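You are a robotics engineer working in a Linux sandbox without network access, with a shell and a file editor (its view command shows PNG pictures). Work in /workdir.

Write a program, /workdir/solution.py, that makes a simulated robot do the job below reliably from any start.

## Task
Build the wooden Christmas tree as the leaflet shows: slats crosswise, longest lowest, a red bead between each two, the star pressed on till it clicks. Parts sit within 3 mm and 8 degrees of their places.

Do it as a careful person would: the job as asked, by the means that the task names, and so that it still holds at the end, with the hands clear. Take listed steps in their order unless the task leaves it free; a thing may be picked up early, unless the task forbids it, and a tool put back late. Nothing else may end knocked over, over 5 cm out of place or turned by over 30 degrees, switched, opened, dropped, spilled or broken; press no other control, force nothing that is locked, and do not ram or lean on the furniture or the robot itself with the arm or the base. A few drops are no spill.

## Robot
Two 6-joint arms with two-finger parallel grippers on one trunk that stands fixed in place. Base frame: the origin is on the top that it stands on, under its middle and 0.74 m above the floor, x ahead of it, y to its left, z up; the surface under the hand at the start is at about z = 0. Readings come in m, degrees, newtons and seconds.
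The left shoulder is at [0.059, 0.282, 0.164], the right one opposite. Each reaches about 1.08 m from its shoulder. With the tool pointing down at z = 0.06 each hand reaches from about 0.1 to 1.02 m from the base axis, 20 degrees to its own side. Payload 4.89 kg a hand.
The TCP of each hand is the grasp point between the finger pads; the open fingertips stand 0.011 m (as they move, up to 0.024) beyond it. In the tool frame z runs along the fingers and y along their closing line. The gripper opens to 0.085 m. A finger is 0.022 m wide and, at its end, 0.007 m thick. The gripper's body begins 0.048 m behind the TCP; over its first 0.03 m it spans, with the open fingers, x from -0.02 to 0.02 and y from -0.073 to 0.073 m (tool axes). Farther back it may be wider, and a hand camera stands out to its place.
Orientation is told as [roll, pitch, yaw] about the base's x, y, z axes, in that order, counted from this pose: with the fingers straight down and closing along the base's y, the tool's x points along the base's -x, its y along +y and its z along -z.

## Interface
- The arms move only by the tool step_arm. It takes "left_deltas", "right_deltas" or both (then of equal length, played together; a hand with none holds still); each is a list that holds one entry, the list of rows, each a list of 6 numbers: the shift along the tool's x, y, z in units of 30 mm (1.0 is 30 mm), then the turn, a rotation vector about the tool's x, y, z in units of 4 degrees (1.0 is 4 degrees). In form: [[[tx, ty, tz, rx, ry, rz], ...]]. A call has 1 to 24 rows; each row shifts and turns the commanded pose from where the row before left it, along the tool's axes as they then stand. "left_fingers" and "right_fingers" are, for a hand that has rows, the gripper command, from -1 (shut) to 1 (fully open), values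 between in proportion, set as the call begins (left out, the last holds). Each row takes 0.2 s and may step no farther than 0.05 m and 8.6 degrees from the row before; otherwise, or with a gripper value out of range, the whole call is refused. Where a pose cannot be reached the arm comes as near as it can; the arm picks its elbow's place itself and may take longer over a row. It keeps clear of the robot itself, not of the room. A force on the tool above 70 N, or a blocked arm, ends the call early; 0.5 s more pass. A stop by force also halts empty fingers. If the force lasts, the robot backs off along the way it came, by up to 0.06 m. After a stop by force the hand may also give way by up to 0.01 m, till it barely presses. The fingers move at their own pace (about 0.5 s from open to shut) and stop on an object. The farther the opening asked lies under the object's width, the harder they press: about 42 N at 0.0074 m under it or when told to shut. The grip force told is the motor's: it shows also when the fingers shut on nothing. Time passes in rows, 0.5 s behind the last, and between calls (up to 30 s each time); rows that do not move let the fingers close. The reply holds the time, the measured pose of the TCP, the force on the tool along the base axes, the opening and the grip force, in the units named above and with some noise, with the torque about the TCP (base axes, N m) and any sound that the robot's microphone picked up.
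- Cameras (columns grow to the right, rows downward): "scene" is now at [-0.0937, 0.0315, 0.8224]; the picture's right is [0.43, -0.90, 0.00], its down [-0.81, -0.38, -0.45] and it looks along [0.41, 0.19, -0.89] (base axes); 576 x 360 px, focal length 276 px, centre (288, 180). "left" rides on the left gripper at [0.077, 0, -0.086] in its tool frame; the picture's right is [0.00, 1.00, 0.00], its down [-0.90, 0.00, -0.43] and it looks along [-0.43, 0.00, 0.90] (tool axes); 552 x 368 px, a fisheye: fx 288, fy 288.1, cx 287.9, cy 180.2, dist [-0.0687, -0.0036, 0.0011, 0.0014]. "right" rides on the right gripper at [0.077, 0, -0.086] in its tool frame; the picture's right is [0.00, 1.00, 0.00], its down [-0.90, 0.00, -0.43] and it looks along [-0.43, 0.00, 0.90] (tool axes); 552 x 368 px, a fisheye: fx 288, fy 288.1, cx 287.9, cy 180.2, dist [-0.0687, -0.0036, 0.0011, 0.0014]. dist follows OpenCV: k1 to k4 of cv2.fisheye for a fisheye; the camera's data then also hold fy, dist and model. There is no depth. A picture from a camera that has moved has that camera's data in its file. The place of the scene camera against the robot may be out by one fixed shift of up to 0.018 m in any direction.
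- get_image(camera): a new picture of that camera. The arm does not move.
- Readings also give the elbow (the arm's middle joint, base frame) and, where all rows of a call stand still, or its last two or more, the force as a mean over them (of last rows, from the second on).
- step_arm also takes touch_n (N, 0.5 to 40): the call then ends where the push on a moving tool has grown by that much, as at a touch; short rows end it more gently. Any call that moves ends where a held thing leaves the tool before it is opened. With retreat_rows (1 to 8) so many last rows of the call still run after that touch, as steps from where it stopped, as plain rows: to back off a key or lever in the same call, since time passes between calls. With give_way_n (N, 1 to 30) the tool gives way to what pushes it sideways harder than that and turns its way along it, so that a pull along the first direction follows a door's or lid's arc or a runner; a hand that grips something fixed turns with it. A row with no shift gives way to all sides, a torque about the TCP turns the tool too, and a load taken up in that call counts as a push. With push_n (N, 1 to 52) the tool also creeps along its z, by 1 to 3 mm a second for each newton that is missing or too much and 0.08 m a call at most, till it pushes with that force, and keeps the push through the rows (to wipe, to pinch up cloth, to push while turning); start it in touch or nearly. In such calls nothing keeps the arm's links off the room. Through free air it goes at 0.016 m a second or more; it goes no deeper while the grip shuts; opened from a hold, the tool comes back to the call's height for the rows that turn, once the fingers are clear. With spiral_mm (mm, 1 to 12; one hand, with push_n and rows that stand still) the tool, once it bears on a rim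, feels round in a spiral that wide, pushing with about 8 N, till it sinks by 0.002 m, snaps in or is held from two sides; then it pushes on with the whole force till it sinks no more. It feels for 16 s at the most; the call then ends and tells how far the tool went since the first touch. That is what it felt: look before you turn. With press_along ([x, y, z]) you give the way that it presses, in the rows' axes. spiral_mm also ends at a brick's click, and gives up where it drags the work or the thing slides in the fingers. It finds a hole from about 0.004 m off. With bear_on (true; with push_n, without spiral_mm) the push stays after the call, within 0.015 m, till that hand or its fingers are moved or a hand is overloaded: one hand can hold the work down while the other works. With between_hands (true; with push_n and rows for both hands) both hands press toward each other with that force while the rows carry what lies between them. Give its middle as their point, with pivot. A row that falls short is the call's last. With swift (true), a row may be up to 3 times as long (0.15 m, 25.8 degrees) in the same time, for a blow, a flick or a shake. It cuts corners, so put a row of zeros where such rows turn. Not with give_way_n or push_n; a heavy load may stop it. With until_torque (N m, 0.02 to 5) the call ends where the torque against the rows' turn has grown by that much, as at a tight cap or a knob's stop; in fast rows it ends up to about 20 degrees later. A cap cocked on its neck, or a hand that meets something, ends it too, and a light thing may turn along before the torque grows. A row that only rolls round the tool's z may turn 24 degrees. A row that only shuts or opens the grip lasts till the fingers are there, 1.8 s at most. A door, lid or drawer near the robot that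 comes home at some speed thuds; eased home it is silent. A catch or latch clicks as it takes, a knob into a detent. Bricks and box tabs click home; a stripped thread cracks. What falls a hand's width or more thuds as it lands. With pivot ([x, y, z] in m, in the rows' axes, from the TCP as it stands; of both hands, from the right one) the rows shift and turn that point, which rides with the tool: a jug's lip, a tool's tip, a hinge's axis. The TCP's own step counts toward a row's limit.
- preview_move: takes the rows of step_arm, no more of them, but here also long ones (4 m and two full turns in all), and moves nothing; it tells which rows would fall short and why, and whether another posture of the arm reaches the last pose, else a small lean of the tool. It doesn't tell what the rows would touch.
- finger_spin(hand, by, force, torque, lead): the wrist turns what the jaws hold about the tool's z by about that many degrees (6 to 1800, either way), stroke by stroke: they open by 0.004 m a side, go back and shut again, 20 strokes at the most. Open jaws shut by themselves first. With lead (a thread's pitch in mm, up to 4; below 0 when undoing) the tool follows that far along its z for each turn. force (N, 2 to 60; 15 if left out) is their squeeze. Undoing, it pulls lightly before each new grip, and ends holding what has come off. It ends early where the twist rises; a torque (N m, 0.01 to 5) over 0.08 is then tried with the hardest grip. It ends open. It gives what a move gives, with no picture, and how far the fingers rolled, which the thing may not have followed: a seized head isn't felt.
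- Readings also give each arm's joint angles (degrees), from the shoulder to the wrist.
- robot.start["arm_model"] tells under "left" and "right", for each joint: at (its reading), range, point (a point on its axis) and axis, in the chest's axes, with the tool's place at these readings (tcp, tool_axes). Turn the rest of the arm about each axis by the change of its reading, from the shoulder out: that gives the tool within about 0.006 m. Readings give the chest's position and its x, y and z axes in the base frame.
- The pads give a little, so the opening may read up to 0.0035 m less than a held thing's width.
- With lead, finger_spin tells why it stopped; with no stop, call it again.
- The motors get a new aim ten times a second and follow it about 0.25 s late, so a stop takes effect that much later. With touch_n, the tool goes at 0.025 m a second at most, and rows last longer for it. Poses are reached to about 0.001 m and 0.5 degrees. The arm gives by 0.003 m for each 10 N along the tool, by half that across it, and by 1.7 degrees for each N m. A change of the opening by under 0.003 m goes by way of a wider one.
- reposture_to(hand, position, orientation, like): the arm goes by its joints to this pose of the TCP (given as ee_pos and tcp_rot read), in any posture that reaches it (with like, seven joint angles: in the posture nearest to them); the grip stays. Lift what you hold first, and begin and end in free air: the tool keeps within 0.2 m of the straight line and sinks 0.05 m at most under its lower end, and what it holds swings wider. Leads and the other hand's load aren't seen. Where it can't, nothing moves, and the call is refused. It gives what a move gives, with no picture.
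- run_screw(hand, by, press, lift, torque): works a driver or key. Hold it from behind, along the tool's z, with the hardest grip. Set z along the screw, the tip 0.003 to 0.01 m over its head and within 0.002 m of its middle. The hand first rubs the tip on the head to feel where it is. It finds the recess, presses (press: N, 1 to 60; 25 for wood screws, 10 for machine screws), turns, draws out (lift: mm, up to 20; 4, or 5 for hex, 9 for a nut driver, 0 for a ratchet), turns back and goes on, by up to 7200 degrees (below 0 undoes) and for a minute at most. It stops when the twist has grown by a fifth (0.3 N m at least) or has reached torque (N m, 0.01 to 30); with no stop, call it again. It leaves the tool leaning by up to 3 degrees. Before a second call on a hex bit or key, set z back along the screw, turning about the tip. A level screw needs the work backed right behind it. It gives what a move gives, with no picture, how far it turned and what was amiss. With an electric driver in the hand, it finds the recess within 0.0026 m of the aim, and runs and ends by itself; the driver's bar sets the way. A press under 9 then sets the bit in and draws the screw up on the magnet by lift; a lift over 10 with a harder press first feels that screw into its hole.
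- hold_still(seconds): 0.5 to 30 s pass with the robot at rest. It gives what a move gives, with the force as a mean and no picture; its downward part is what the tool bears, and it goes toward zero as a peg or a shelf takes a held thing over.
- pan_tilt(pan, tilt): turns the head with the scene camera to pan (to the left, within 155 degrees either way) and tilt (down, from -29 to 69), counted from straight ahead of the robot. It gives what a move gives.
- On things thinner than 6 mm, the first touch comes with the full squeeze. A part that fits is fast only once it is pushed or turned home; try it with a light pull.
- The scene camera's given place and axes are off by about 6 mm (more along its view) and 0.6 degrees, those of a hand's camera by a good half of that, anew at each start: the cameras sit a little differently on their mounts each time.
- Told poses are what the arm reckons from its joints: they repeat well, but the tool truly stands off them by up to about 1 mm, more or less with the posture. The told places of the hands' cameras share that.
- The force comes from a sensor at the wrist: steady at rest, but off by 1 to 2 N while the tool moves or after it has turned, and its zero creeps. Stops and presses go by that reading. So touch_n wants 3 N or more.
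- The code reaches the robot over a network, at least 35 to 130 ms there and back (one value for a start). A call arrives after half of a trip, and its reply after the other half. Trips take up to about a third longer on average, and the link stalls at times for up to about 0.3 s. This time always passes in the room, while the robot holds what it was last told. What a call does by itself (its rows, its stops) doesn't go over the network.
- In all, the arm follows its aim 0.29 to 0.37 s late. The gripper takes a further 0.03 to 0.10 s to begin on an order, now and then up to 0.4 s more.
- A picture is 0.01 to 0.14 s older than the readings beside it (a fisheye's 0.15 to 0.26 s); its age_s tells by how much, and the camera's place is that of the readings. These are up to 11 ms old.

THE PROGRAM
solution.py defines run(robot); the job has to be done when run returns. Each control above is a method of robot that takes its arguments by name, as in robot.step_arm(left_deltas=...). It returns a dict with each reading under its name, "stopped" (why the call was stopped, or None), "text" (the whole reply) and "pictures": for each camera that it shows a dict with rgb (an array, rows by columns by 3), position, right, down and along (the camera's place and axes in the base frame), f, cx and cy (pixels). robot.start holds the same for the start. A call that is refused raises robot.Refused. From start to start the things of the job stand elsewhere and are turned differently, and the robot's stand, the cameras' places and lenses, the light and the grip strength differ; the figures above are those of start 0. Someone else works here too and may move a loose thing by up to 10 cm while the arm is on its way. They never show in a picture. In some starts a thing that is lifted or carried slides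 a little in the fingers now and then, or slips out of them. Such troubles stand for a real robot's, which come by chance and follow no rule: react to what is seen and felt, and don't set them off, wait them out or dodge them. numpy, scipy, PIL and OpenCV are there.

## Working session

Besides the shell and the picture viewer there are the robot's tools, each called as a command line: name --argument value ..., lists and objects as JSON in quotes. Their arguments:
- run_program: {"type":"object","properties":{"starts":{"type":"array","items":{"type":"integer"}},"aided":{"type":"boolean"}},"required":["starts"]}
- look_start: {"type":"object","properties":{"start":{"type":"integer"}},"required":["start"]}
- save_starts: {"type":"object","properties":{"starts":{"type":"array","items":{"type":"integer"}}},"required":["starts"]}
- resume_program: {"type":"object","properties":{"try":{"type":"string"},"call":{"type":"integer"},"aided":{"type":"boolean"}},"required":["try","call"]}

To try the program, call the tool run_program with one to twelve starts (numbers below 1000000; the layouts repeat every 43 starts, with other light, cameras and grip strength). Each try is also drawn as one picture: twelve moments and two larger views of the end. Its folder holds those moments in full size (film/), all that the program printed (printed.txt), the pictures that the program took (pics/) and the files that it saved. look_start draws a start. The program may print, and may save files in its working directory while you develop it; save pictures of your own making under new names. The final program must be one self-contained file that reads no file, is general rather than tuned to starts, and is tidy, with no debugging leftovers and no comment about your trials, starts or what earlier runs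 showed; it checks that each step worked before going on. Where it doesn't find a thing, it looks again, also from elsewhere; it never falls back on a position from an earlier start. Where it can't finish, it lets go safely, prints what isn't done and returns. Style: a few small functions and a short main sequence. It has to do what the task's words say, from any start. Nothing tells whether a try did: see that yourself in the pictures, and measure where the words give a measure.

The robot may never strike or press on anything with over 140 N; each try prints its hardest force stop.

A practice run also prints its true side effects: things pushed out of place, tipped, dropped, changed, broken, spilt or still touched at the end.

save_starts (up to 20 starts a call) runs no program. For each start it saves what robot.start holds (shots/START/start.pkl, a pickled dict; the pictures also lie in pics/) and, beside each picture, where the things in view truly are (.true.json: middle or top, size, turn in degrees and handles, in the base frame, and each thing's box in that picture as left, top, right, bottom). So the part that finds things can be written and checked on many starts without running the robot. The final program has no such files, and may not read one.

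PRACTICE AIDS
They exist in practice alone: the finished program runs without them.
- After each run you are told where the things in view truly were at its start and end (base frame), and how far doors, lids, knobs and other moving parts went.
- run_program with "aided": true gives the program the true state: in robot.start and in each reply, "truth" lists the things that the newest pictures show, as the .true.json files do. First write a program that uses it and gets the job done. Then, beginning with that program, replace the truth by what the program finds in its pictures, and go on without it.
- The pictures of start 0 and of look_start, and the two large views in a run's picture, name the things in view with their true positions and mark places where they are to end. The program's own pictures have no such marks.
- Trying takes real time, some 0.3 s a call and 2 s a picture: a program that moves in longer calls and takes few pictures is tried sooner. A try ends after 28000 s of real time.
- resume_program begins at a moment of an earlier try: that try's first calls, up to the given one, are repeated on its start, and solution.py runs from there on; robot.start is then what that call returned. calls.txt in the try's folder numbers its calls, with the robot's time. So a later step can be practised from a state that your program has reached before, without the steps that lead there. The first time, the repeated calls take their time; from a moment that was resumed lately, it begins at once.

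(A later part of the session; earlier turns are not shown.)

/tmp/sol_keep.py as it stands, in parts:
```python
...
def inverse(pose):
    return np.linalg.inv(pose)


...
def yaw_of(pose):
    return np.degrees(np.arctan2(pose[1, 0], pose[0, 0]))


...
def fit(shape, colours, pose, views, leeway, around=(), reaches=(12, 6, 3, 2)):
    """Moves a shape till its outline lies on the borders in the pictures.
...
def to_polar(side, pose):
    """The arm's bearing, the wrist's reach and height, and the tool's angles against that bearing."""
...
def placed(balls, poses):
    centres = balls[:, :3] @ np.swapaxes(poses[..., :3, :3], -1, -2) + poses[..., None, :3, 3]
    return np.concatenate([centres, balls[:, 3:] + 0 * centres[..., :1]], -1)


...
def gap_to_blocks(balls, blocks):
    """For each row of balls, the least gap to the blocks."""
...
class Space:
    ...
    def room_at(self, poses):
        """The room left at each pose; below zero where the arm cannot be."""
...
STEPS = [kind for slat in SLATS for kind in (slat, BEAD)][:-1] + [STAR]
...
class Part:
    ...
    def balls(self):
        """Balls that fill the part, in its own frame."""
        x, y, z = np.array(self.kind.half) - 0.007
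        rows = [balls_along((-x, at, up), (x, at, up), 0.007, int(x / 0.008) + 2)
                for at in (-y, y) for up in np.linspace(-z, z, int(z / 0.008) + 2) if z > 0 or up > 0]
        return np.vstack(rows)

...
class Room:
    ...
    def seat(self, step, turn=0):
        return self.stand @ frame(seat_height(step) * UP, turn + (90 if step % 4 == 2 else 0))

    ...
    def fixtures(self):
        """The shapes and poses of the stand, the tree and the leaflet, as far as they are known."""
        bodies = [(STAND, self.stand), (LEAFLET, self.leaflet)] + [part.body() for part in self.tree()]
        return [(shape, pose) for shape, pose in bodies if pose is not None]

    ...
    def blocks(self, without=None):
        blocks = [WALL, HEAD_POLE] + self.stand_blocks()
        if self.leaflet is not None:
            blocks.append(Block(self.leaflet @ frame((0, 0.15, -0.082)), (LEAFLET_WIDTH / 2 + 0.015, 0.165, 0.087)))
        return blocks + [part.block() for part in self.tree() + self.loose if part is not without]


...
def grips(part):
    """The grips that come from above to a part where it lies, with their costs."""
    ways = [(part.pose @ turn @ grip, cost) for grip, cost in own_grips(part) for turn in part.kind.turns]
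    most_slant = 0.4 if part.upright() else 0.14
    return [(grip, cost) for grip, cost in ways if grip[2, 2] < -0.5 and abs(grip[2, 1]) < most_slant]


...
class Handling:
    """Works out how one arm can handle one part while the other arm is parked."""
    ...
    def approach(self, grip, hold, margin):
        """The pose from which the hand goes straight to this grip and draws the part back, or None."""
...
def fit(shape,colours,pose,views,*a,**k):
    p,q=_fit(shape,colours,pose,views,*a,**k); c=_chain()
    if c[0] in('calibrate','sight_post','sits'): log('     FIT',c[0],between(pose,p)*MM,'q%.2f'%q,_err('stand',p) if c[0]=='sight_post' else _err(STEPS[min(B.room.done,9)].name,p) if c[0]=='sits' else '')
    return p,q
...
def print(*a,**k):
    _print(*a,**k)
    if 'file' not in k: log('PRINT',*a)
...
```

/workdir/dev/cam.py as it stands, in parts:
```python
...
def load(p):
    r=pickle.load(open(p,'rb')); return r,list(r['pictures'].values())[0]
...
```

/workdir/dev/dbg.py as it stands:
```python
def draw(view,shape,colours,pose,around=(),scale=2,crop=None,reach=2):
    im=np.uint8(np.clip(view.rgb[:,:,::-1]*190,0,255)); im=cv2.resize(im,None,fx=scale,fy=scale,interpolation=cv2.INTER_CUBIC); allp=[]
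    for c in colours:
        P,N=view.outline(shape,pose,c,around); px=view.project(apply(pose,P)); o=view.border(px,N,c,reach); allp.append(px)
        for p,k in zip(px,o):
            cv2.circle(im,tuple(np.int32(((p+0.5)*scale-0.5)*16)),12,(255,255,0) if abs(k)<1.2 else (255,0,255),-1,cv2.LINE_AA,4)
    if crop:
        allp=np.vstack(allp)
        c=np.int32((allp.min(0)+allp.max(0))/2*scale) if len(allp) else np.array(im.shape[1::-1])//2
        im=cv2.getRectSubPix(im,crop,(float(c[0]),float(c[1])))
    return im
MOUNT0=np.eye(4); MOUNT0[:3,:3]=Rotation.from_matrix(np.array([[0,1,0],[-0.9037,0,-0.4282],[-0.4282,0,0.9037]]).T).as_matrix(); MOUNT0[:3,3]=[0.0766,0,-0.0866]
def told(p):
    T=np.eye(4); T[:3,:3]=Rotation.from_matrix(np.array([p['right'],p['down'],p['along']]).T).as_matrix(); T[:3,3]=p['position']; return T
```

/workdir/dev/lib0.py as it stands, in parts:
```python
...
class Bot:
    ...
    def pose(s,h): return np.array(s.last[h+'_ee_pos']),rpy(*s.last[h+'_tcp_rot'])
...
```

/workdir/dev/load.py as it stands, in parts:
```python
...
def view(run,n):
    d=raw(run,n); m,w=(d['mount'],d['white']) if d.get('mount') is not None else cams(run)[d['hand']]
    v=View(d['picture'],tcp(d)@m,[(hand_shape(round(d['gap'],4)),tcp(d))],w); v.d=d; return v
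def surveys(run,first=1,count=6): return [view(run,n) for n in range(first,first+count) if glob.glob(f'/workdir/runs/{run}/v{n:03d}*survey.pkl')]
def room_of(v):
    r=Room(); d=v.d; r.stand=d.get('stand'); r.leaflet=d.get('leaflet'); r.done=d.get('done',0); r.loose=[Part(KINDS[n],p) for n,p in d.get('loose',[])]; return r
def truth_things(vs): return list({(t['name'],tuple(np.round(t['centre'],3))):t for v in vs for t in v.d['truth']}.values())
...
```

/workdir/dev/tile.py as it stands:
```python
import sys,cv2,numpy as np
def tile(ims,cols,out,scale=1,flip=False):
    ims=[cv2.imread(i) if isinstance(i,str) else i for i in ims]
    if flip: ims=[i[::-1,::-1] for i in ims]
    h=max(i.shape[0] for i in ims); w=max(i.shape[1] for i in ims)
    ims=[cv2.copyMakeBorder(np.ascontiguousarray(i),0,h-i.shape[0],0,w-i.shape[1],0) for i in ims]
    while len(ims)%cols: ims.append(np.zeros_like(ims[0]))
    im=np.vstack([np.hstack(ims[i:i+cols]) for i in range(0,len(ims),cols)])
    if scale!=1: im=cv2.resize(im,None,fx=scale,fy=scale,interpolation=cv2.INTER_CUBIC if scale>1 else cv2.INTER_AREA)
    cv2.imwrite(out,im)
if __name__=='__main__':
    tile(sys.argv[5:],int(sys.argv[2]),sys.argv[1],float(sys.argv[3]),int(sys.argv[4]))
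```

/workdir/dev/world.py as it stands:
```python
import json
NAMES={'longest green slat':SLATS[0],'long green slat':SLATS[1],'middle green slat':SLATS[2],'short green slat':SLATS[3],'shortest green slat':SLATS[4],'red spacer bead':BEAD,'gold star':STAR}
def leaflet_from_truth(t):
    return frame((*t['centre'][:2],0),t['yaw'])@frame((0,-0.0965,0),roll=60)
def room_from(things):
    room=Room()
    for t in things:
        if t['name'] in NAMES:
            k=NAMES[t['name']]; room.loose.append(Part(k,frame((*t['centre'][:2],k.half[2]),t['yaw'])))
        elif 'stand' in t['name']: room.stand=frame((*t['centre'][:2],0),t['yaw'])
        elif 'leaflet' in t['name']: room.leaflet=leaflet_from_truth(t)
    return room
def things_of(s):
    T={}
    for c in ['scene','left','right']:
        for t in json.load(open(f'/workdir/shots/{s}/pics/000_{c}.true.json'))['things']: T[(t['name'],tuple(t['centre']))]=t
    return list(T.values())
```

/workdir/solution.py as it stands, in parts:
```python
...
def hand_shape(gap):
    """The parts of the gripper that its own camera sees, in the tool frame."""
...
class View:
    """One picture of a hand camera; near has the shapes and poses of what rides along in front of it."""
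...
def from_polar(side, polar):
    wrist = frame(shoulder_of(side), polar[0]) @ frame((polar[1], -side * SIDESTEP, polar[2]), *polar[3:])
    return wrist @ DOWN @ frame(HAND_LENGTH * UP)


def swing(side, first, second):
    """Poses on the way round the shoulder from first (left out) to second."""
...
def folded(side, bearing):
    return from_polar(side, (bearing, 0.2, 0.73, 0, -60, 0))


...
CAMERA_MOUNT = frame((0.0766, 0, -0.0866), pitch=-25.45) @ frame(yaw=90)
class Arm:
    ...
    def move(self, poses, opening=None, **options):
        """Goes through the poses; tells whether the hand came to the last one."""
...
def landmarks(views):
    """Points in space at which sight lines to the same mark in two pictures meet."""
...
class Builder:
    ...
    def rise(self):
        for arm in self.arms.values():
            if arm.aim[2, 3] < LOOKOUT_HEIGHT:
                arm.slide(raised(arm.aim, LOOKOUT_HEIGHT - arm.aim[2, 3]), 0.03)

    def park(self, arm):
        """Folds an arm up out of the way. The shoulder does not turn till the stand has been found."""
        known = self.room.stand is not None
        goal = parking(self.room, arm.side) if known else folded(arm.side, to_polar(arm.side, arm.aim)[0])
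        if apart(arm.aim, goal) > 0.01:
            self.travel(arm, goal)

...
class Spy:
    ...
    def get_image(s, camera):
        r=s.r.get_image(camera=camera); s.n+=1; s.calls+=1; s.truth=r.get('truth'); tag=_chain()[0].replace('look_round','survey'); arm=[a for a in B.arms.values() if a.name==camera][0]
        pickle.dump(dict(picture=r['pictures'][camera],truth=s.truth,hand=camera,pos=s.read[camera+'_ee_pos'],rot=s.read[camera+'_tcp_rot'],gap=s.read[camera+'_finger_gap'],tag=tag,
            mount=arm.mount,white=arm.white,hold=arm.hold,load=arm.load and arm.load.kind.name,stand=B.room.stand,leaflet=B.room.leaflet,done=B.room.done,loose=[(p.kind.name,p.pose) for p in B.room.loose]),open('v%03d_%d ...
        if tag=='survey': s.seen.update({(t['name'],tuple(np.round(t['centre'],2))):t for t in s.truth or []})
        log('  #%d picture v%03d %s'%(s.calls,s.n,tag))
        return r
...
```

View /tmp/o.png

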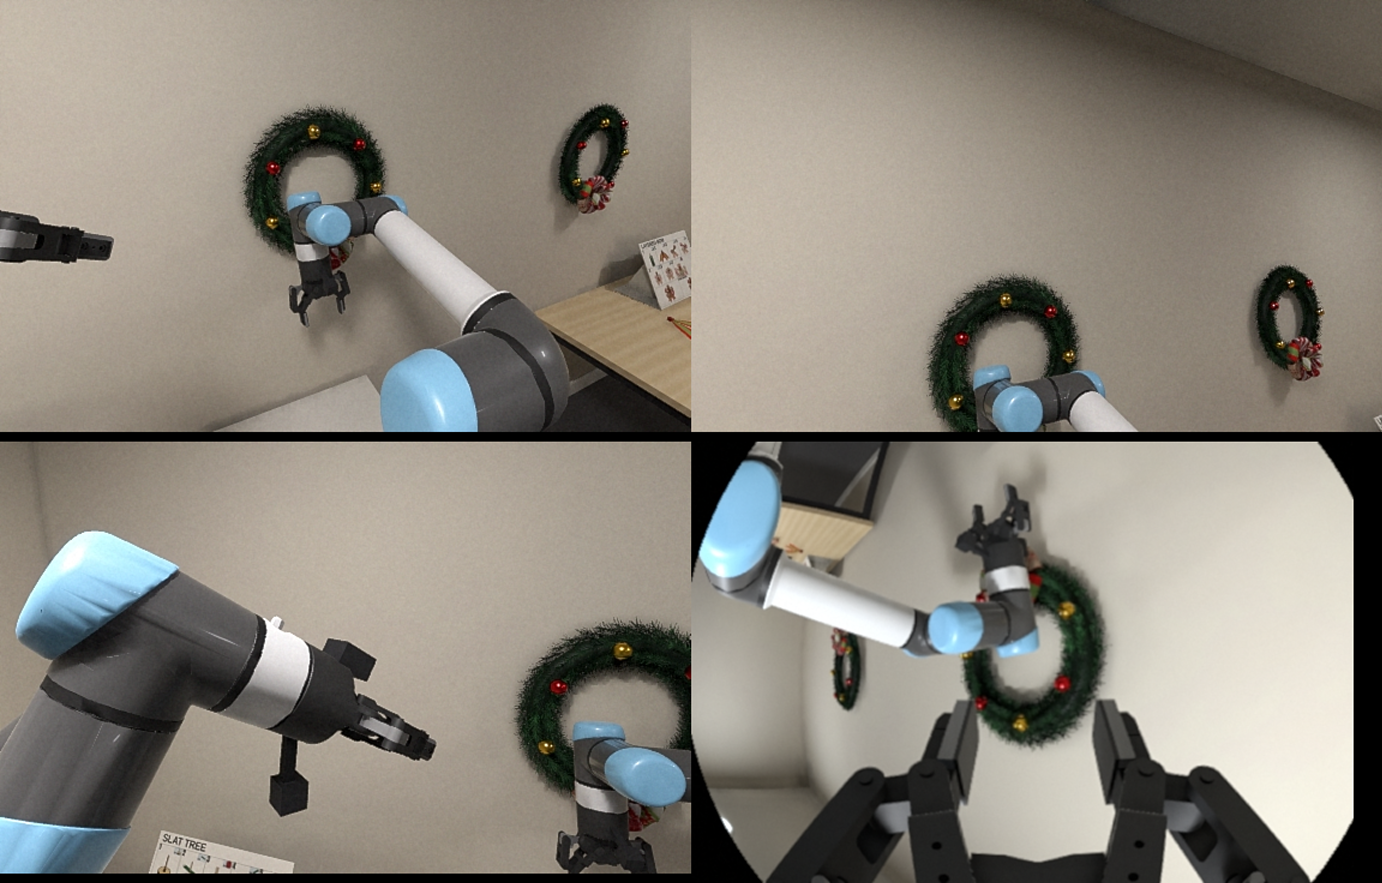

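```bash
cd /workdir; cat > dev/x_wreath.py <<'EOF'

def run(robot):
    b=Builder(robot); b.rise(); b.park(b.arms[1]); b.park(b.arms[-1]); out={}
    for side in (-1,1):
        arm=b.arms[side]; views=[]
        for bearing,pitch in ((-22,-60),(0,-60),(22,-60)):
            g=from_polar(side,(bearing,0.14,0.7,-0.6*bearing,pitch,0)); arm.move(swing(side,arm.aim,g))
            p=robot.get_image(camera=arm.name)['pictures'][arm.name]
            views.append(View(p,arm.pose@CAMERA_MOUNT,[(hand_shape(0.085),arm.pose)],np.median(p['rgb'].reshape(-1,3),axis=0)))
        arm.move(swing(side,arm.aim,folded(side,0)))
        out[side]=[(v.camera,v.rgb,v.focal,v.centre,v.distortion) for v in views],landmarks(views)
    import pickle; pickle.dump(out,open('w.pkl','wb'))
EOF
cat src/[a-y]_*.py dev/x_wreath.py > solution.py
```

```text
(no output)
```

run_program --starts '[0,3,4,8,9,11,13,16,17,19]' --aided true

```text
start 0: the program ran to its end; ended at 28 s after 18 calls; force stops 0; side effects: none; picture: runs/011_start0/film.png
truly, at the start (base frame, m): log tree stand middle [0.129, 0.213, 0.114], turned 176.0 degrees; longest green slat middle [0.391, 0.533, 0.007], turned -101.0 degrees; red spacer bead middle [0.274, 0.226, 0.011], turned -11.0 degrees; long green slat middle [0.194, 0.46, 0.007], turned -62.0 degrees; red spacer bead middle [0.287, 0.141, 0.011], turned -88.0 degrees; middle green slat middle [0.313, 0.454, 0.007], turned -90.0 degrees; red spacer bead middle [0.347, 0.15, 0.011], turned -91.0 degrees; short green slat middle [0.402, 0.04, 0.007], turned -85.0 degrees; red spacer bead middle [0.296, 0.04, 0.011], turned 139.0 degrees; shortest green slat middle [0.403, -0.094, 0.007], turned -153.0 degrees; gold star middle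 [0.301, -0.126, 0.04], turned -78.0 degrees; slat tree leaflet middle [0.591, 0.551, 0.133], turned -92.0 degrees
truly, at the end (base frame, m): log tree stand middle [0.14, 0.208, 0.114], turned 174.0 degrees; longest green slat middle [0.391, 0.533, 0.007], turned -101.0 degrees; red spacer bead middle [0.274, 0.226, 0.011], turned -11.0 degrees; long green slat middle [0.194, 0.46, 0.007], turned -62.0 degrees; red spacer bead middle [0.287, 0.141, 0.011], turned -88.0 degrees; middle green slat middle [0.313, 0.454, 0.007], turned -90.0 degrees; red spacer bead middle [0.347, 0.15, 0.011], turned -91.0 degrees; short green slat middle [0.402, 0.04, 0.007], turned -85.0 degrees; red spacer bead middle [0.296, 0.04, 0.011], turned 139.0 degrees; shortest green slat middle [0.403, -0.094, 0.007], turned -153.0 degrees; gold star middle [0.301, -0.126, 0.04], turned -78.0 degrees

start 3: the program ran to its end; ended at 31 s after 18 calls; force stops 0; side effects: none; picture: runs/011_start3/film.png
truly, at the start (base frame, m): log tree stand middle [0.396, 0.156, 0.114], turned -102.0 degrees; longest green slat middle [0.467, 0.406, 0.007], turned -94.0 degrees; red spacer bead middle [0.289, -0.013, 0.011], turned -72.0 degrees; long green slat middle [0.178, 0.343, 0.007], turned 92.0 degrees; red spacer bead middle [0.414, -0.031, 0.011], turned -95.0 degrees; middle green slat middle [0.35, 0.404, 0.007], turned 72.0 degrees; red spacer bead middle [0.358, -0.009, 0.011], turned -88.0 degrees; short green slat middle [0.517, -0.031, 0.007], turned 103.0 degrees; red spacer bead middle [0.352, -0.067, 0.011], turned -100.0 degrees; shortest green slat middle [0.338, -0.261, 0.007], turned 177.0 degrees; gold star middle [0.254, -0.188, 0.04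], turned -136.0 degrees; slat tree leaflet middle [0.619, 0.385, 0.133], turned -94.0 degrees
truly, at the end (base frame, m): log tree stand middle [0.396, 0.156, 0.114], turned -102.0 degrees; longest green slat middle [0.467, 0.406, 0.007], turned -94.0 degrees; red spacer bead middle [0.289, -0.013, 0.011], turned -72.0 degrees; long green slat middle [0.178, 0.343, 0.007], turned 92.0 degrees; red spacer bead middle [0.414, -0.031, 0.011], turned -95.0 degrees; middle green slat middle [0.35, 0.404, 0.007], turned 72.0 degrees; red spacer bead middle [0.358, -0.009, 0.011], turned -88.0 degrees; short green slat middle [0.517, -0.031, 0.007], turned 103.0 degrees; red spacer bead middle [0.352, -0.067, 0.011], turned -100.0 degrees; shortest green slat middle [0.338, -0.261, 0.007], turned 177.0 degrees; gold star middle [0.254, -0.188, 0.04], turned -136.0 degrees

start 4: the program ran to its end; ended at 30 s after 18 calls; force stops 0; side effects: none; picture: runs/011_start4/film.png
truly, at the start (base frame, m): log tree stand middle [0.365, 0.149, 0.114], turned 145.0 degrees; longest green slat middle [0.434, 0.428, 0.007], turned -97.0 degrees; red spacer bead middle [0.174, 0.108, 0.011], turned -90.0 degrees; long green slat middle [0.208, 0.281, 0.007], turned -86.0 degrees; red spacer bead middle [0.311, -0.137, 0.011], turned -121.0 degrees; middle green slat middle [0.323, 0.377, 0.007], turned -113.0 degrees; red spacer bead middle [0.303, -0.005, 0.011], turned 148.0 degrees; short green slat middle [0.452, -0.081, 0.007], turned 148.0 degrees; red spacer bead middle [0.308, -0.07, 0.011], turned -95.0 degrees; shortest green slat middle [0.439, -0.264, 0.007], turned -71.0 degrees; gold star middle [0.183, -0.096, 0.04], turned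 -113.0 degrees; slat tree leaflet middle [0.594, 0.276, 0.133], turned -90.0 degrees
truly, at the end (base frame, m): log tree stand middle [0.365, 0.149, 0.114], turned 145.0 degrees; longest green slat middle [0.434, 0.428, 0.007], turned -97.0 degrees; red spacer bead middle [0.174, 0.108, 0.011], turned -90.0 degrees; long green slat middle [0.208, 0.281, 0.007], turned -86.0 degrees; red spacer bead middle [0.311, -0.137, 0.011], turned -121.0 degrees; middle green slat middle [0.323, 0.377, 0.007], turned -113.0 degrees; red spacer bead middle [0.303, -0.005, 0.011], turned 148.0 degrees; short green slat middle [0.452, -0.081, 0.007], turned 148.0 degrees; red spacer bead middle [0.308, -0.07, 0.011], turned -95.0 degrees; shortest green slat middle [0.439, -0.264, 0.007], turned -71.0 degrees; gold star middle [0.183, -0.096, 0.04], turned -113.0 degrees

start 8: the program ran to its end; ended at 30 s after 18 calls; force stops 0; side effects: none; picture: runs/011_start8/film.png
truly, at the start (base frame, m): log tree stand middle [0.338, 0.075, 0.114], turned -91.0 degrees; longest green slat middle [0.394, 0.306, 0.007], turned -89.0 degrees; red spacer bead middle [0.177, -0.028, 0.011], turned 98.0 degrees; long green slat middle [0.111, 0.251, 0.007], turned -69.0 degrees; red spacer bead middle [0.137, -0.094, 0.011], turned -80.0 degrees; middle green slat middle [0.253, 0.298, 0.007], turned 61.0 degrees; red spacer bead middle [0.285, -0.054, 0.011], turned -127.0 degrees; short green slat middle [0.507, -0.033, 0.007], turned -65.0 degrees; red spacer bead middle [0.358, -0.094, 0.011], turned -167.0 degrees; shortest green slat middle [0.477, -0.186, 0.007], turned -69.0 degrees; gold star middle [0.148, -0.167, 0.04], turned -94.0 degrees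; slat tree leaflet middle [0.562, 0.266, 0.133], turned -93.0 degrees
truly, at the end (base frame, m): log tree stand middle [0.338, 0.075, 0.114], turned -91.0 degrees; longest green slat middle [0.394, 0.306, 0.007], turned -89.0 degrees; red spacer bead middle [0.177, -0.028, 0.011], turned 98.0 degrees; long green slat middle [0.111, 0.251, 0.007], turned -69.0 degrees; red spacer bead middle [0.137, -0.094, 0.011], turned -80.0 degrees; middle green slat middle [0.253, 0.298, 0.007], turned 61.0 degrees; red spacer bead middle [0.285, -0.054, 0.011], turned -127.0 degrees; short green slat middle [0.507, -0.033, 0.007], turned -65.0 degrees; red spacer bead middle [0.358, -0.094, 0.011], turned -167.0 degrees; shortest green slat middle [0.477, -0.186, 0.007], turned -69.0 degrees; gold star middle [0.148, -0.167, 0.04], turned -94.0 degrees

start 9: the program ran to its end; ended at 28 s after 18 calls; force stops 0; side effects: none; picture: runs/011_start9/film.png
truly, at the start (base frame, m): log tree stand middle [0.387, 0.12, 0.114], turned -4.0 degrees; longest green slat middle [0.451, 0.385, 0.007], turned -94.0 degrees; red spacer bead middle [0.233, 0.014, 0.011], turned -67.0 degrees; long green slat middle [0.204, 0.283, 0.007], turned -75.0 degrees; red spacer bead middle [0.228, -0.097, 0.011], turned 30.0 degrees; middle green slat middle [0.35, 0.346, 0.007], turned -82.0 degrees; red spacer bead middle [0.376, -0.003, 0.011], turned -82.0 degrees; short green slat middle [0.458, -0.077, 0.007], turned -88.0 degrees; red spacer bead middle [0.32, -0.025, 0.011], turned -21.0 degrees; shortest green slat middle [0.55, -0.196, 0.007], turned -53.0 degrees; gold star middle [0.331, -0.218, 0.04], turned -58.0 degrees; slat tree leaflet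 middle [0.637, 0.365, 0.133], turned -89.0 degrees
truly, at the end (base frame, m): log tree stand middle [0.387, 0.12, 0.114], turned -4.0 degrees; longest green slat middle [0.451, 0.385, 0.007], turned -94.0 degrees; red spacer bead middle [0.233, 0.014, 0.011], turned -67.0 degrees; long green slat middle [0.204, 0.283, 0.007], turned -75.0 degrees; red spacer bead middle [0.228, -0.097, 0.011], turned 30.0 degrees; middle green slat middle [0.35, 0.346, 0.007], turned -82.0 degrees; red spacer bead middle [0.376, -0.003, 0.011], turned -82.0 degrees; short green slat middle [0.458, -0.077, 0.007], turned -88.0 degrees; red spacer bead middle [0.32, -0.025, 0.011], turned -21.0 degrees; shortest green slat middle [0.55, -0.196, 0.007], turned -53.0 degrees; gold star middle [0.331, -0.218, 0.04], turned -58.0 degrees

start 11: the program crashed; ended at 31 s after 18 calls; force stops 0; side effects: none; picture: runs/011_start11/film.png
truly, at the start (base frame, m): log tree stand middle [0.311, 0.202, 0.114], turned -11.0 degrees; longest green slat middle [0.431, 0.436, 0.007], turned -83.0 degrees; red spacer bead middle [0.147, 0.1, 0.011], turned -84.0 degrees; long green slat middle [0.224, 0.427, 0.007], turned -59.0 degrees; red spacer bead middle [0.156, 0.025, 0.011], turned -94.0 degrees; middle green slat middle [0.362, 0.42, 0.007], turned -90.0 degrees; red spacer bead middle [0.253, -0.012, 0.011], turned -81.0 degrees; short green slat middle [0.487, -0.045, 0.007], turned -114.0 degrees; red spacer bead middle [0.313, -0.044, 0.011], turned 26.0 degrees; shortest green slat middle [0.522, -0.24, 0.007], turned 100.0 degrees; gold star middle [0.41, -0.197, 0.04], turned -54.0 degrees; slat tree leaflet middle [0.598, 0.284, 0.133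], turned -91.0 degrees
truly, at the end (base frame, m): log tree stand middle [0.311, 0.202, 0.114], turned -11.0 degrees; longest green slat middle [0.431, 0.436, 0.007], turned -83.0 degrees; red spacer bead middle [0.147, 0.1, 0.011], turned -84.0 degrees; long green slat middle [0.224, 0.427, 0.007], turned -59.0 degrees; red spacer bead middle [0.156, 0.025, 0.011], turned -94.0 degrees; middle green slat middle [0.362, 0.42, 0.007], turned -90.0 degrees; red spacer bead middle [0.253, -0.012, 0.011], turned -81.0 degrees; short green slat middle [0.487, -0.045, 0.007], turned -114.0 degrees; red spacer bead middle [0.313, -0.044, 0.011], turned 26.0 degrees; shortest green slat middle [0.522, -0.24, 0.007], turned 100.0 degrees; gold star middle [0.41, -0.197, 0.04], turned -54.0 degrees
Traceback (most recent call last):
  File "solution.py", line 1313, in run
    out[side]=[(v.camera,v.rgb,v.focal,v.centre,v.distortion) for v in views],landmarks(views)
                                                                              ~~~~~~~~~^^^^^^^
  File "solution.py", line 945, in landmarks
    pairs = cv2.BFMatcher(crossCheck=True).match(looks, other_looks)
cv2.error: OpenCV(4.12.0) /io/opencv/modules/features2d/src/matchers.cpp:761: error: (-215:Assertion failed) _queryDescriptors.type() == trainDescType in function 'knnMatchImpl'

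start 13: the program ran to its end; ended at 32 s after 18 calls; force stops 0; side effects: none; picture: runs/011_start13/film.png
truly, at the start (base frame, m): log tree stand middle [0.278, 0.271, 0.114], turned 119.0 degrees; longest green slat middle [0.446, 0.457, 0.007], turned -88.0 degrees; red spacer bead middle [0.197, 0.116, 0.011], turned 152.0 degrees; long green slat middle [0.271, 0.503, 0.007], turned -96.0 degrees; red spacer bead middle [0.259, 0.059, 0.011], turned -91.0 degrees; middle green slat middle [0.37, 0.545, 0.007], turned 80.0 degrees; red spacer bead middle [0.353, 0.089, 0.011], turned -89.0 degrees; short green slat middle [0.566, 0.108, 0.007], turned -72.0 degrees; red spacer bead middle [0.341, 0.0, 0.011], turned -29.0 degrees; shortest green slat middle [0.455, -0.184, 0.007], turned -116.0 degrees; gold star middle [0.422, -0.039, 0.04], turned -92.0 degrees; slat tree leaflet middle [0.636, 0.454, 0.133], turned -95.0 degrees
truly, at the end (base frame, m): log tree stand middle [0.278, 0.271, 0.114], turned 119.0 degrees; longest green slat middle [0.446, 0.457, 0.007], turned -88.0 degrees; red spacer bead middle [0.197, 0.116, 0.011], turned 152.0 degrees; long green slat middle [0.271, 0.503, 0.007], turned -96.0 degrees; red spacer bead middle [0.259, 0.059, 0.011], turned -91.0 degrees; middle green slat middle [0.37, 0.545, 0.007], turned 80.0 degrees; red spacer bead middle [0.353, 0.089, 0.011], turned -89.0 degrees; short green slat middle [0.566, 0.108, 0.007], turned -72.0 degrees; red spacer bead middle [0.341, 0.0, 0.011], turned -29.0 degrees; shortest green slat middle [0.455, -0.184, 0.007], turned -116.0 degrees; gold star middle [0.422, -0.039, 0.04], turned -92.0 degrees

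start 16: the program ran to its end; ended at 31 s after 18 calls; force stops 0; side effects: none; picture: runs/011_start16/film.png
truly, at the start (base frame, m): log tree stand middle [0.393, 0.204, 0.114], turned 160.0 degrees; longest green slat middle [0.47, 0.484, 0.007], turned -108.0 degrees; red spacer bead middle [0.171, 0.123, 0.011], turned -140.0 degrees; long green slat middle [0.211, 0.466, 0.007], turned -101.0 degrees; red spacer bead middle [0.221, 0.027, 0.011], turned 90.0 degrees; middle green slat middle [0.346, 0.452, 0.007], turned 77.0 degrees; red spacer bead middle [0.24, 0.158, 0.011], turned -66.0 degrees; short green slat middle [0.547, 0.025, 0.007], turned -76.0 degrees; red spacer bead middle [0.373, -0.061, 0.011], turned -55.0 degrees; shortest green slat middle [0.532, -0.122, 0.007], turned -42.0 degrees; gold star middle [0.32, -0.173, 0.04], turned -158.0 degrees; slat tree leaflet middle [0.644, 0.372, 0.133], turned -92.0 degrees
truly, at the end (base frame, m): log tree stand middle [0.393, 0.204, 0.114], turned 160.0 degrees; longest green slat middle [0.47, 0.484, 0.007], turned -108.0 degrees; red spacer bead middle [0.171, 0.123, 0.011], turned -140.0 degrees; long green slat middle [0.211, 0.466, 0.007], turned -101.0 degrees; red spacer bead middle [0.221, 0.027, 0.011], turned 90.0 degrees; middle green slat middle [0.346, 0.452, 0.007], turned 77.0 degrees; red spacer bead middle [0.24, 0.158, 0.011], turned -66.0 degrees; short green slat middle [0.547, 0.025, 0.007], turned -76.0 degrees; red spacer bead middle [0.373, -0.061, 0.011], turned -55.0 degrees; shortest green slat middle [0.532, -0.122, 0.007], turned -42.0 degrees; gold star middle [0.32, -0.173, 0.04], turned -158.0 degrees

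start 17: the program ran to its end; ended at 29 s after 19 calls; force stops 0; side effects: none; picture: runs/011_start17/film.png
truly, at the start (base frame, m): log tree stand middle [0.398, 0.075, 0.114], turned 93.0 degrees; longest green slat middle [0.452, 0.333, 0.007], turned -91.0 degrees; red spacer bead middle [0.197, -0.051, 0.011], turned -96.0 degrees; long green slat middle [0.161, 0.269, 0.007], turned -127.0 degrees; red spacer bead middle [0.179, -0.131, 0.011], turned -91.0 degrees; middle green slat middle [0.318, 0.321, 0.007], turned 121.0 degrees; red spacer bead middle [0.26, -0.045, 0.011], turned -129.0 degrees; short green slat middle [0.579, -0.154, 0.007], turned -100.0 degrees; red spacer bead middle [0.344, -0.193, 0.011], turned -79.0 degrees; shortest green slat middle [0.551, -0.358, 0.007], turned 65.0 degrees; gold star middle [0.424, -0.159, 0.04], turned -126.0 degrees; slat tree leaflet middle [0.613, 0.34, 0.133], turned -88.0 degrees
truly, at the end (base frame, m): log tree stand middle [0.398, 0.075, 0.114], turned 93.0 degrees; longest green slat middle [0.452, 0.333, 0.007], turned -91.0 degrees; red spacer bead middle [0.197, -0.051, 0.011], turned -96.0 degrees; long green slat middle [0.161, 0.269, 0.007], turned -127.0 degrees; red spacer bead middle [0.179, -0.131, 0.011], turned -91.0 degrees; middle green slat middle [0.318, 0.321, 0.007], turned 121.0 degrees; red spacer bead middle [0.26, -0.045, 0.011], turned -129.0 degrees; short green slat middle [0.579, -0.154, 0.007], turned -100.0 degrees; red spacer bead middle [0.344, -0.193, 0.011], turned -79.0 degrees; shortest green slat middle [0.551, -0.358, 0.007], turned 65.0 degrees; gold star middle [0.424, -0.159, 0.04], turned -126.0 degrees

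start 19: the program ran to its end; ended at 28 s after 18 calls; force stops 0; side effects: none; picture: runs/011_start19/film.png
truly, at the start (base frame, m): log tree stand middle [0.389, 0.077, 0.114], turned -94.0 degrees; longest green slat middle [0.45, 0.333, 0.007], turned -88.0 degrees; red spacer bead middle [0.18, 0.055, 0.011], turned -37.0 degrees; long green slat middle [0.278, 0.384, 0.007], turned -82.0 degrees; red spacer bead middle [0.248, 0.002, 0.011], turned -115.0 degrees; middle green slat middle [0.377, 0.316, 0.007], turned 85.0 degrees; red spacer bead middle [0.361, -0.056, 0.011], turned -82.0 degrees; short green slat middle [0.466, -0.158, 0.007], turned -90.0 degrees; red spacer bead middle [0.407, -0.155, 0.011], turned 64.0 degrees; shortest green slat middle [0.449, -0.313, 0.007], turned 167.0 degrees; gold star middle [0.218, -0.236, 0.04], turned -87.0 degrees; slat tree leaflet middle [0.596, 0.309, 0.133], turned -89.0 degrees
truly, at the end (base frame, m): log tree stand middle [0.389, 0.077, 0.114], turned -94.0 degrees; longest green slat middle [0.45, 0.333, 0.007], turned -88.0 degrees; red spacer bead middle [0.18, 0.055, 0.011], turned -37.0 degrees; long green slat middle [0.278, 0.384, 0.007], turned -82.0 degrees; red spacer bead middle [0.248, 0.002, 0.011], turned -115.0 degrees; middle green slat middle [0.377, 0.316, 0.007], turned 85.0 degrees; red spacer bead middle [0.361, -0.056, 0.011], turned -82.0 degrees; short green slat middle [0.466, -0.158, 0.007], turned -90.0 degrees; red spacer bead middle [0.407, -0.155, 0.011], turned 64.0 degrees; shortest green slat middle [0.449, -0.313, 0.007], turned 167.0 degrees; gold star middle [0.218, -0.236, 0.04], turned -87.0 degrees
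```

```bash
cd /workdir; cp /tmp/sol_keep.py solution.py; cat > /tmp/a.py <<'EOF'
exec(open('/workdir/dev/load.py').read())
ims=[]
for f in sorted(glob.glob('runs/011_start*/w.pkl')):
    o=pickle.load(open(f,'rb')); txt=f[9:-6]
    for side in(-1,1):
        P=o[side][1]; P=P[(P[:,0]>0.55)&(P[:,0]<1.0)&(P[:,2]>0.35)&(np.abs(P[:,1])<0.9)]
        txt+=' | n%d'%len(P)
        if len(P)>8: txt+=' x%s y%s z%s'%(np.percentile(P[:,0],[0,3,50,97]).round(3).tolist(),np.percentile(P[:,1],[1,99]),np.percentile(P[:,2],[1,99]))
        ims.append(np.uint8(np.clip(o[side][0][1][1][::-1,::-1,::-1]*170,0,255)))
    print(txt)
tile(ims,6,'/tmp/o.png',0.45)
EOF
OMP_NUM_THREADS=1 python /tmp/a.py | cut -c1-600
```

```text
start0 | n238 x[0.614, 0.631, 0.675, 0.734] y[-0.53 -0.17] z[0.49 0.83] | n11 x[0.712, 0.712, 0.718, 0.789] y[-0.36 -0.23] z[0.48 0.78]
start13 | n280 x[0.624, 0.681, 0.724, 0.8] y[-0.51 -0.17] z[0.41 0.84] | n37 x[0.566, 0.712, 0.754, 0.801] y[-0.46 -0.13] z[0.45 0.81]
start16 | n282 x[0.616, 0.689, 0.733, 0.798] y[-0.58 -0.22] z[0.47 0.84] | n14 x[0.738, 0.738, 0.758, 0.802] y[-0.42 -0.26] z[0.46 0.79]
start17 | n256 x[0.618, 0.681, 0.724, 0.796] y[-0.73 -0.38] z[0.45 0.82] | n2
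start19 | n245 x[0.651, 0.678, 0.734, 0.805] y[-0.66 -0.31] z[0.46 0.84] | n3
start3 | n268 x[0.556, 0.694, 0.738, 0.8] y[-0.61 -0.27] z[0.46 0.85] | n7
start4 | n216 x[0.658, 0.681, 0.726, 0.796] y[-0.61 -0.31] z[0.47 0.83] | n11 x[0.738, 0.74, 0.754, 0.934] y[-0.67 -0.32] z[0.47 0.83]
start8 | n248 x[0.615, 0.627, 0.676, 0.735] y[-0.65 -0.31] z[0.45 0.82] | n0
start9 | n268 x[0.684, 0.69, 0.735, 0.808] y[-0.61 -0.29] z[0.45 0.86] | n16 x[0.756, 0.757, 0.771, 0.796] y[-0.45 -0.32] z[0.51 0.82]
```

View /tmp/o.png

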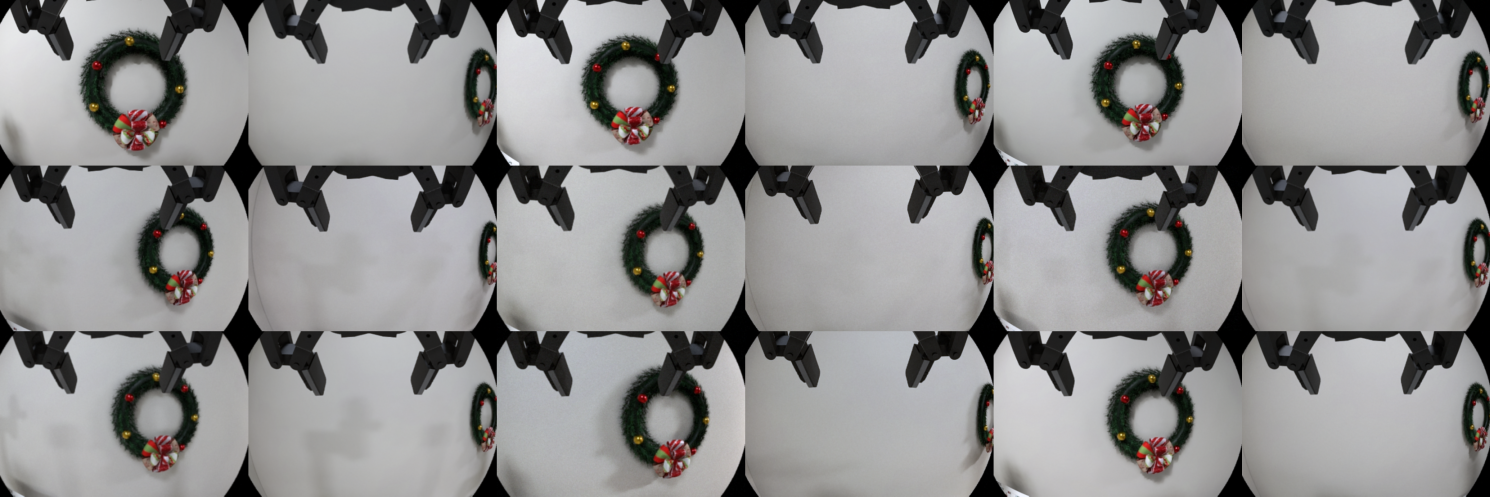

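```bash
cd /workdir; ls runs/009_start18 | grep pkl | tail -3; cat > /tmp/a.py <<'EOF'
exec(open('/workdir/dev/load.py').read())
n=int(sorted(glob.glob('runs/009_start18/v*.pkl'))[-1].split('/v')[1][:3])
v=view('009_start18',n); R=room_of(v); print(R.leaflet[:3,3],yaw_of(R.leaflet), [leaflet_from_truth(t)[:3,3] for t in truth_things(surveys('009_start18')) if 'leaflet' in t['name']])
p=[p for p in R.loose if p.kind is STEPS[R.done]][0]; print(p.pose[:3,3],yaw_of(p.pose))
B=R.blocks(p)
for side in(-1,1):
    H=Handling(R,side,p); G=[g for g,c in grips(p)]; r=H.bare.room_at(G)
    for k in np.argsort(-r)[:4]:
        g=G[k]; print(side,'%.3f'%r[k],to_polar(side,g)[3:5],(inverse(p.pose)@g)[:3,3],np.array([gap_to_blocks(placed(H.bare.hand,g[None]),[b])[0] for b in B])*1000, H.approach(g,inverse(g)@p.pose,0) is not None)
print(gap_to_blocks(placed(p.balls(),p.pose[None]),B))
v=view('009_start15',21); R=room_of(v); seat=R.seat(2)
for lw in [(0.002,0.002,0.005,2,2,4),(0,0.002,0.005,2,2,4),(0,0.002,0.005,0,0,4)]:
    print(fit(STEPS[2].shape,['green'],seat,[v],lw,R.fixtures(),(12,6,3,2))[1])
cv2.imwrite('/tmp/o.png',draw(v,STEPS[2].shape,['green'],seat,R.fixtures()))
EOF
OMP_NUM_THREADS=1 python /tmp/a.py | cut -c1-300; grep -A1 "^SURVEY" runs/009_start16/log.txt | grep TRUTH | cut -c1-250
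```

```text
v090_6_survey.pkl
v091_6_survey.pkl
v092_6_survey.pkl
[0.48 0.37 0.  ] -90.0 [array([0.48, 0.37, 0.  ])]
[0.44 0.18 0.01] 83.58368479706103
-1 -0.002 [ 42.17 -20.  ] [-0.01  0.    0.02] [225.28 334.4   -2.08  49.03  47.49  52.63   1.75  -0.76  39.13  27.21  40.88  17.77  55.89 460.58 222.16 207.96] False
-1 -0.003 [-139.07   15.  ] [-0.01  0.    0.02] [224.59 337.29  -1.37  51.15  49.24  54.17   1.74  -3.26  40.67  31.43  42.02  14.1   56.12 501.33 264.71 258.03] False
-1 -0.004 [-148.41  -20.  ] [0.04 0.   0.02] [213.63 391.4   36.23 104.61 112.05 115.61  -3.54  -0.75 103.42  96.64 104.29  45.79 112.5  589.73 371.09 354.72] False
-1 -0.004 [32.35 15.  ] [0.04 0.   0.02] [214.33 387.53  34.92 103.25 105.   109.9   -3.54  -3.54  98.21  86.55  96.58  33.28  96.58 560.36 327.52 324.63] False
1 -0.002 [110.21 -20.  ] [-0.01  0.    0.02] [225.28 334.4   -2.08  49.03  47.49  52.63   1.75  -0.76  39.13  27.21  40.88  17.77  55.89 460.58 222.16 207.96] False
1 -0.003 [-72.08  15.  ] [-0.01  0.    0.02] [224.59 337.29  -1.37  51.15  49.24  54.17   1.74  -3.26  40.67  31.43  42.02  14.1   56.12 501.33 264.71 258.03] False
1 -0.004 [-98.75 -20.  ] [0.04 0.   0.02] [213.63 391.4   36.23 104.61 112.05 115.61  -3.54  -0.75 103.42  96.64 104.29  45.79 112.5  589.73 371.09 354.72] False
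1 -0.004 [84.18 15.  ] [0.04 0.   0.02] [214.33 387.53  34.92 103.25 105.   109.9   -3.54  -3.54  98.21  86.55  96.58  33.28  96.58 560.36 327.52 324.63] False
[0.01]
0.15646454568751145
0.3807943374812869
0.45037388196923156
TRUTH bead [171. 123.  11.] y-140 t0; bead [221.  27.  11.] y90 t0; middle slat [346. 452.   7.] y77 t0; short slat [547.  25.   7.] y-76 t0; bead [354. -43.  11.] y-67 t0; shortest slat [ 532. -122.    7.] y-42 t0; gold star [ 320. -173.   40.] y-15
TRUTH bead [171. 123.  11.] y-140 t0; bead [221.  27.  11.] y90 t0; middle slat [297. 418.   7.] y77 t0; short slat [547.  25.   7.] y-76 t0; shortest slat [ 532. -122.    7.] y-42 t0; gold star [ 320. -173.   40.] y-158 t0
TRUTH bead [171. 123.  11.] y-140 t0; short slat [551.  15.   7.] y-67 t0; shortest slat [ 532. -122.    7.] y-42 t0; gold star [ 320. -173.   40.] y-158 t0
```

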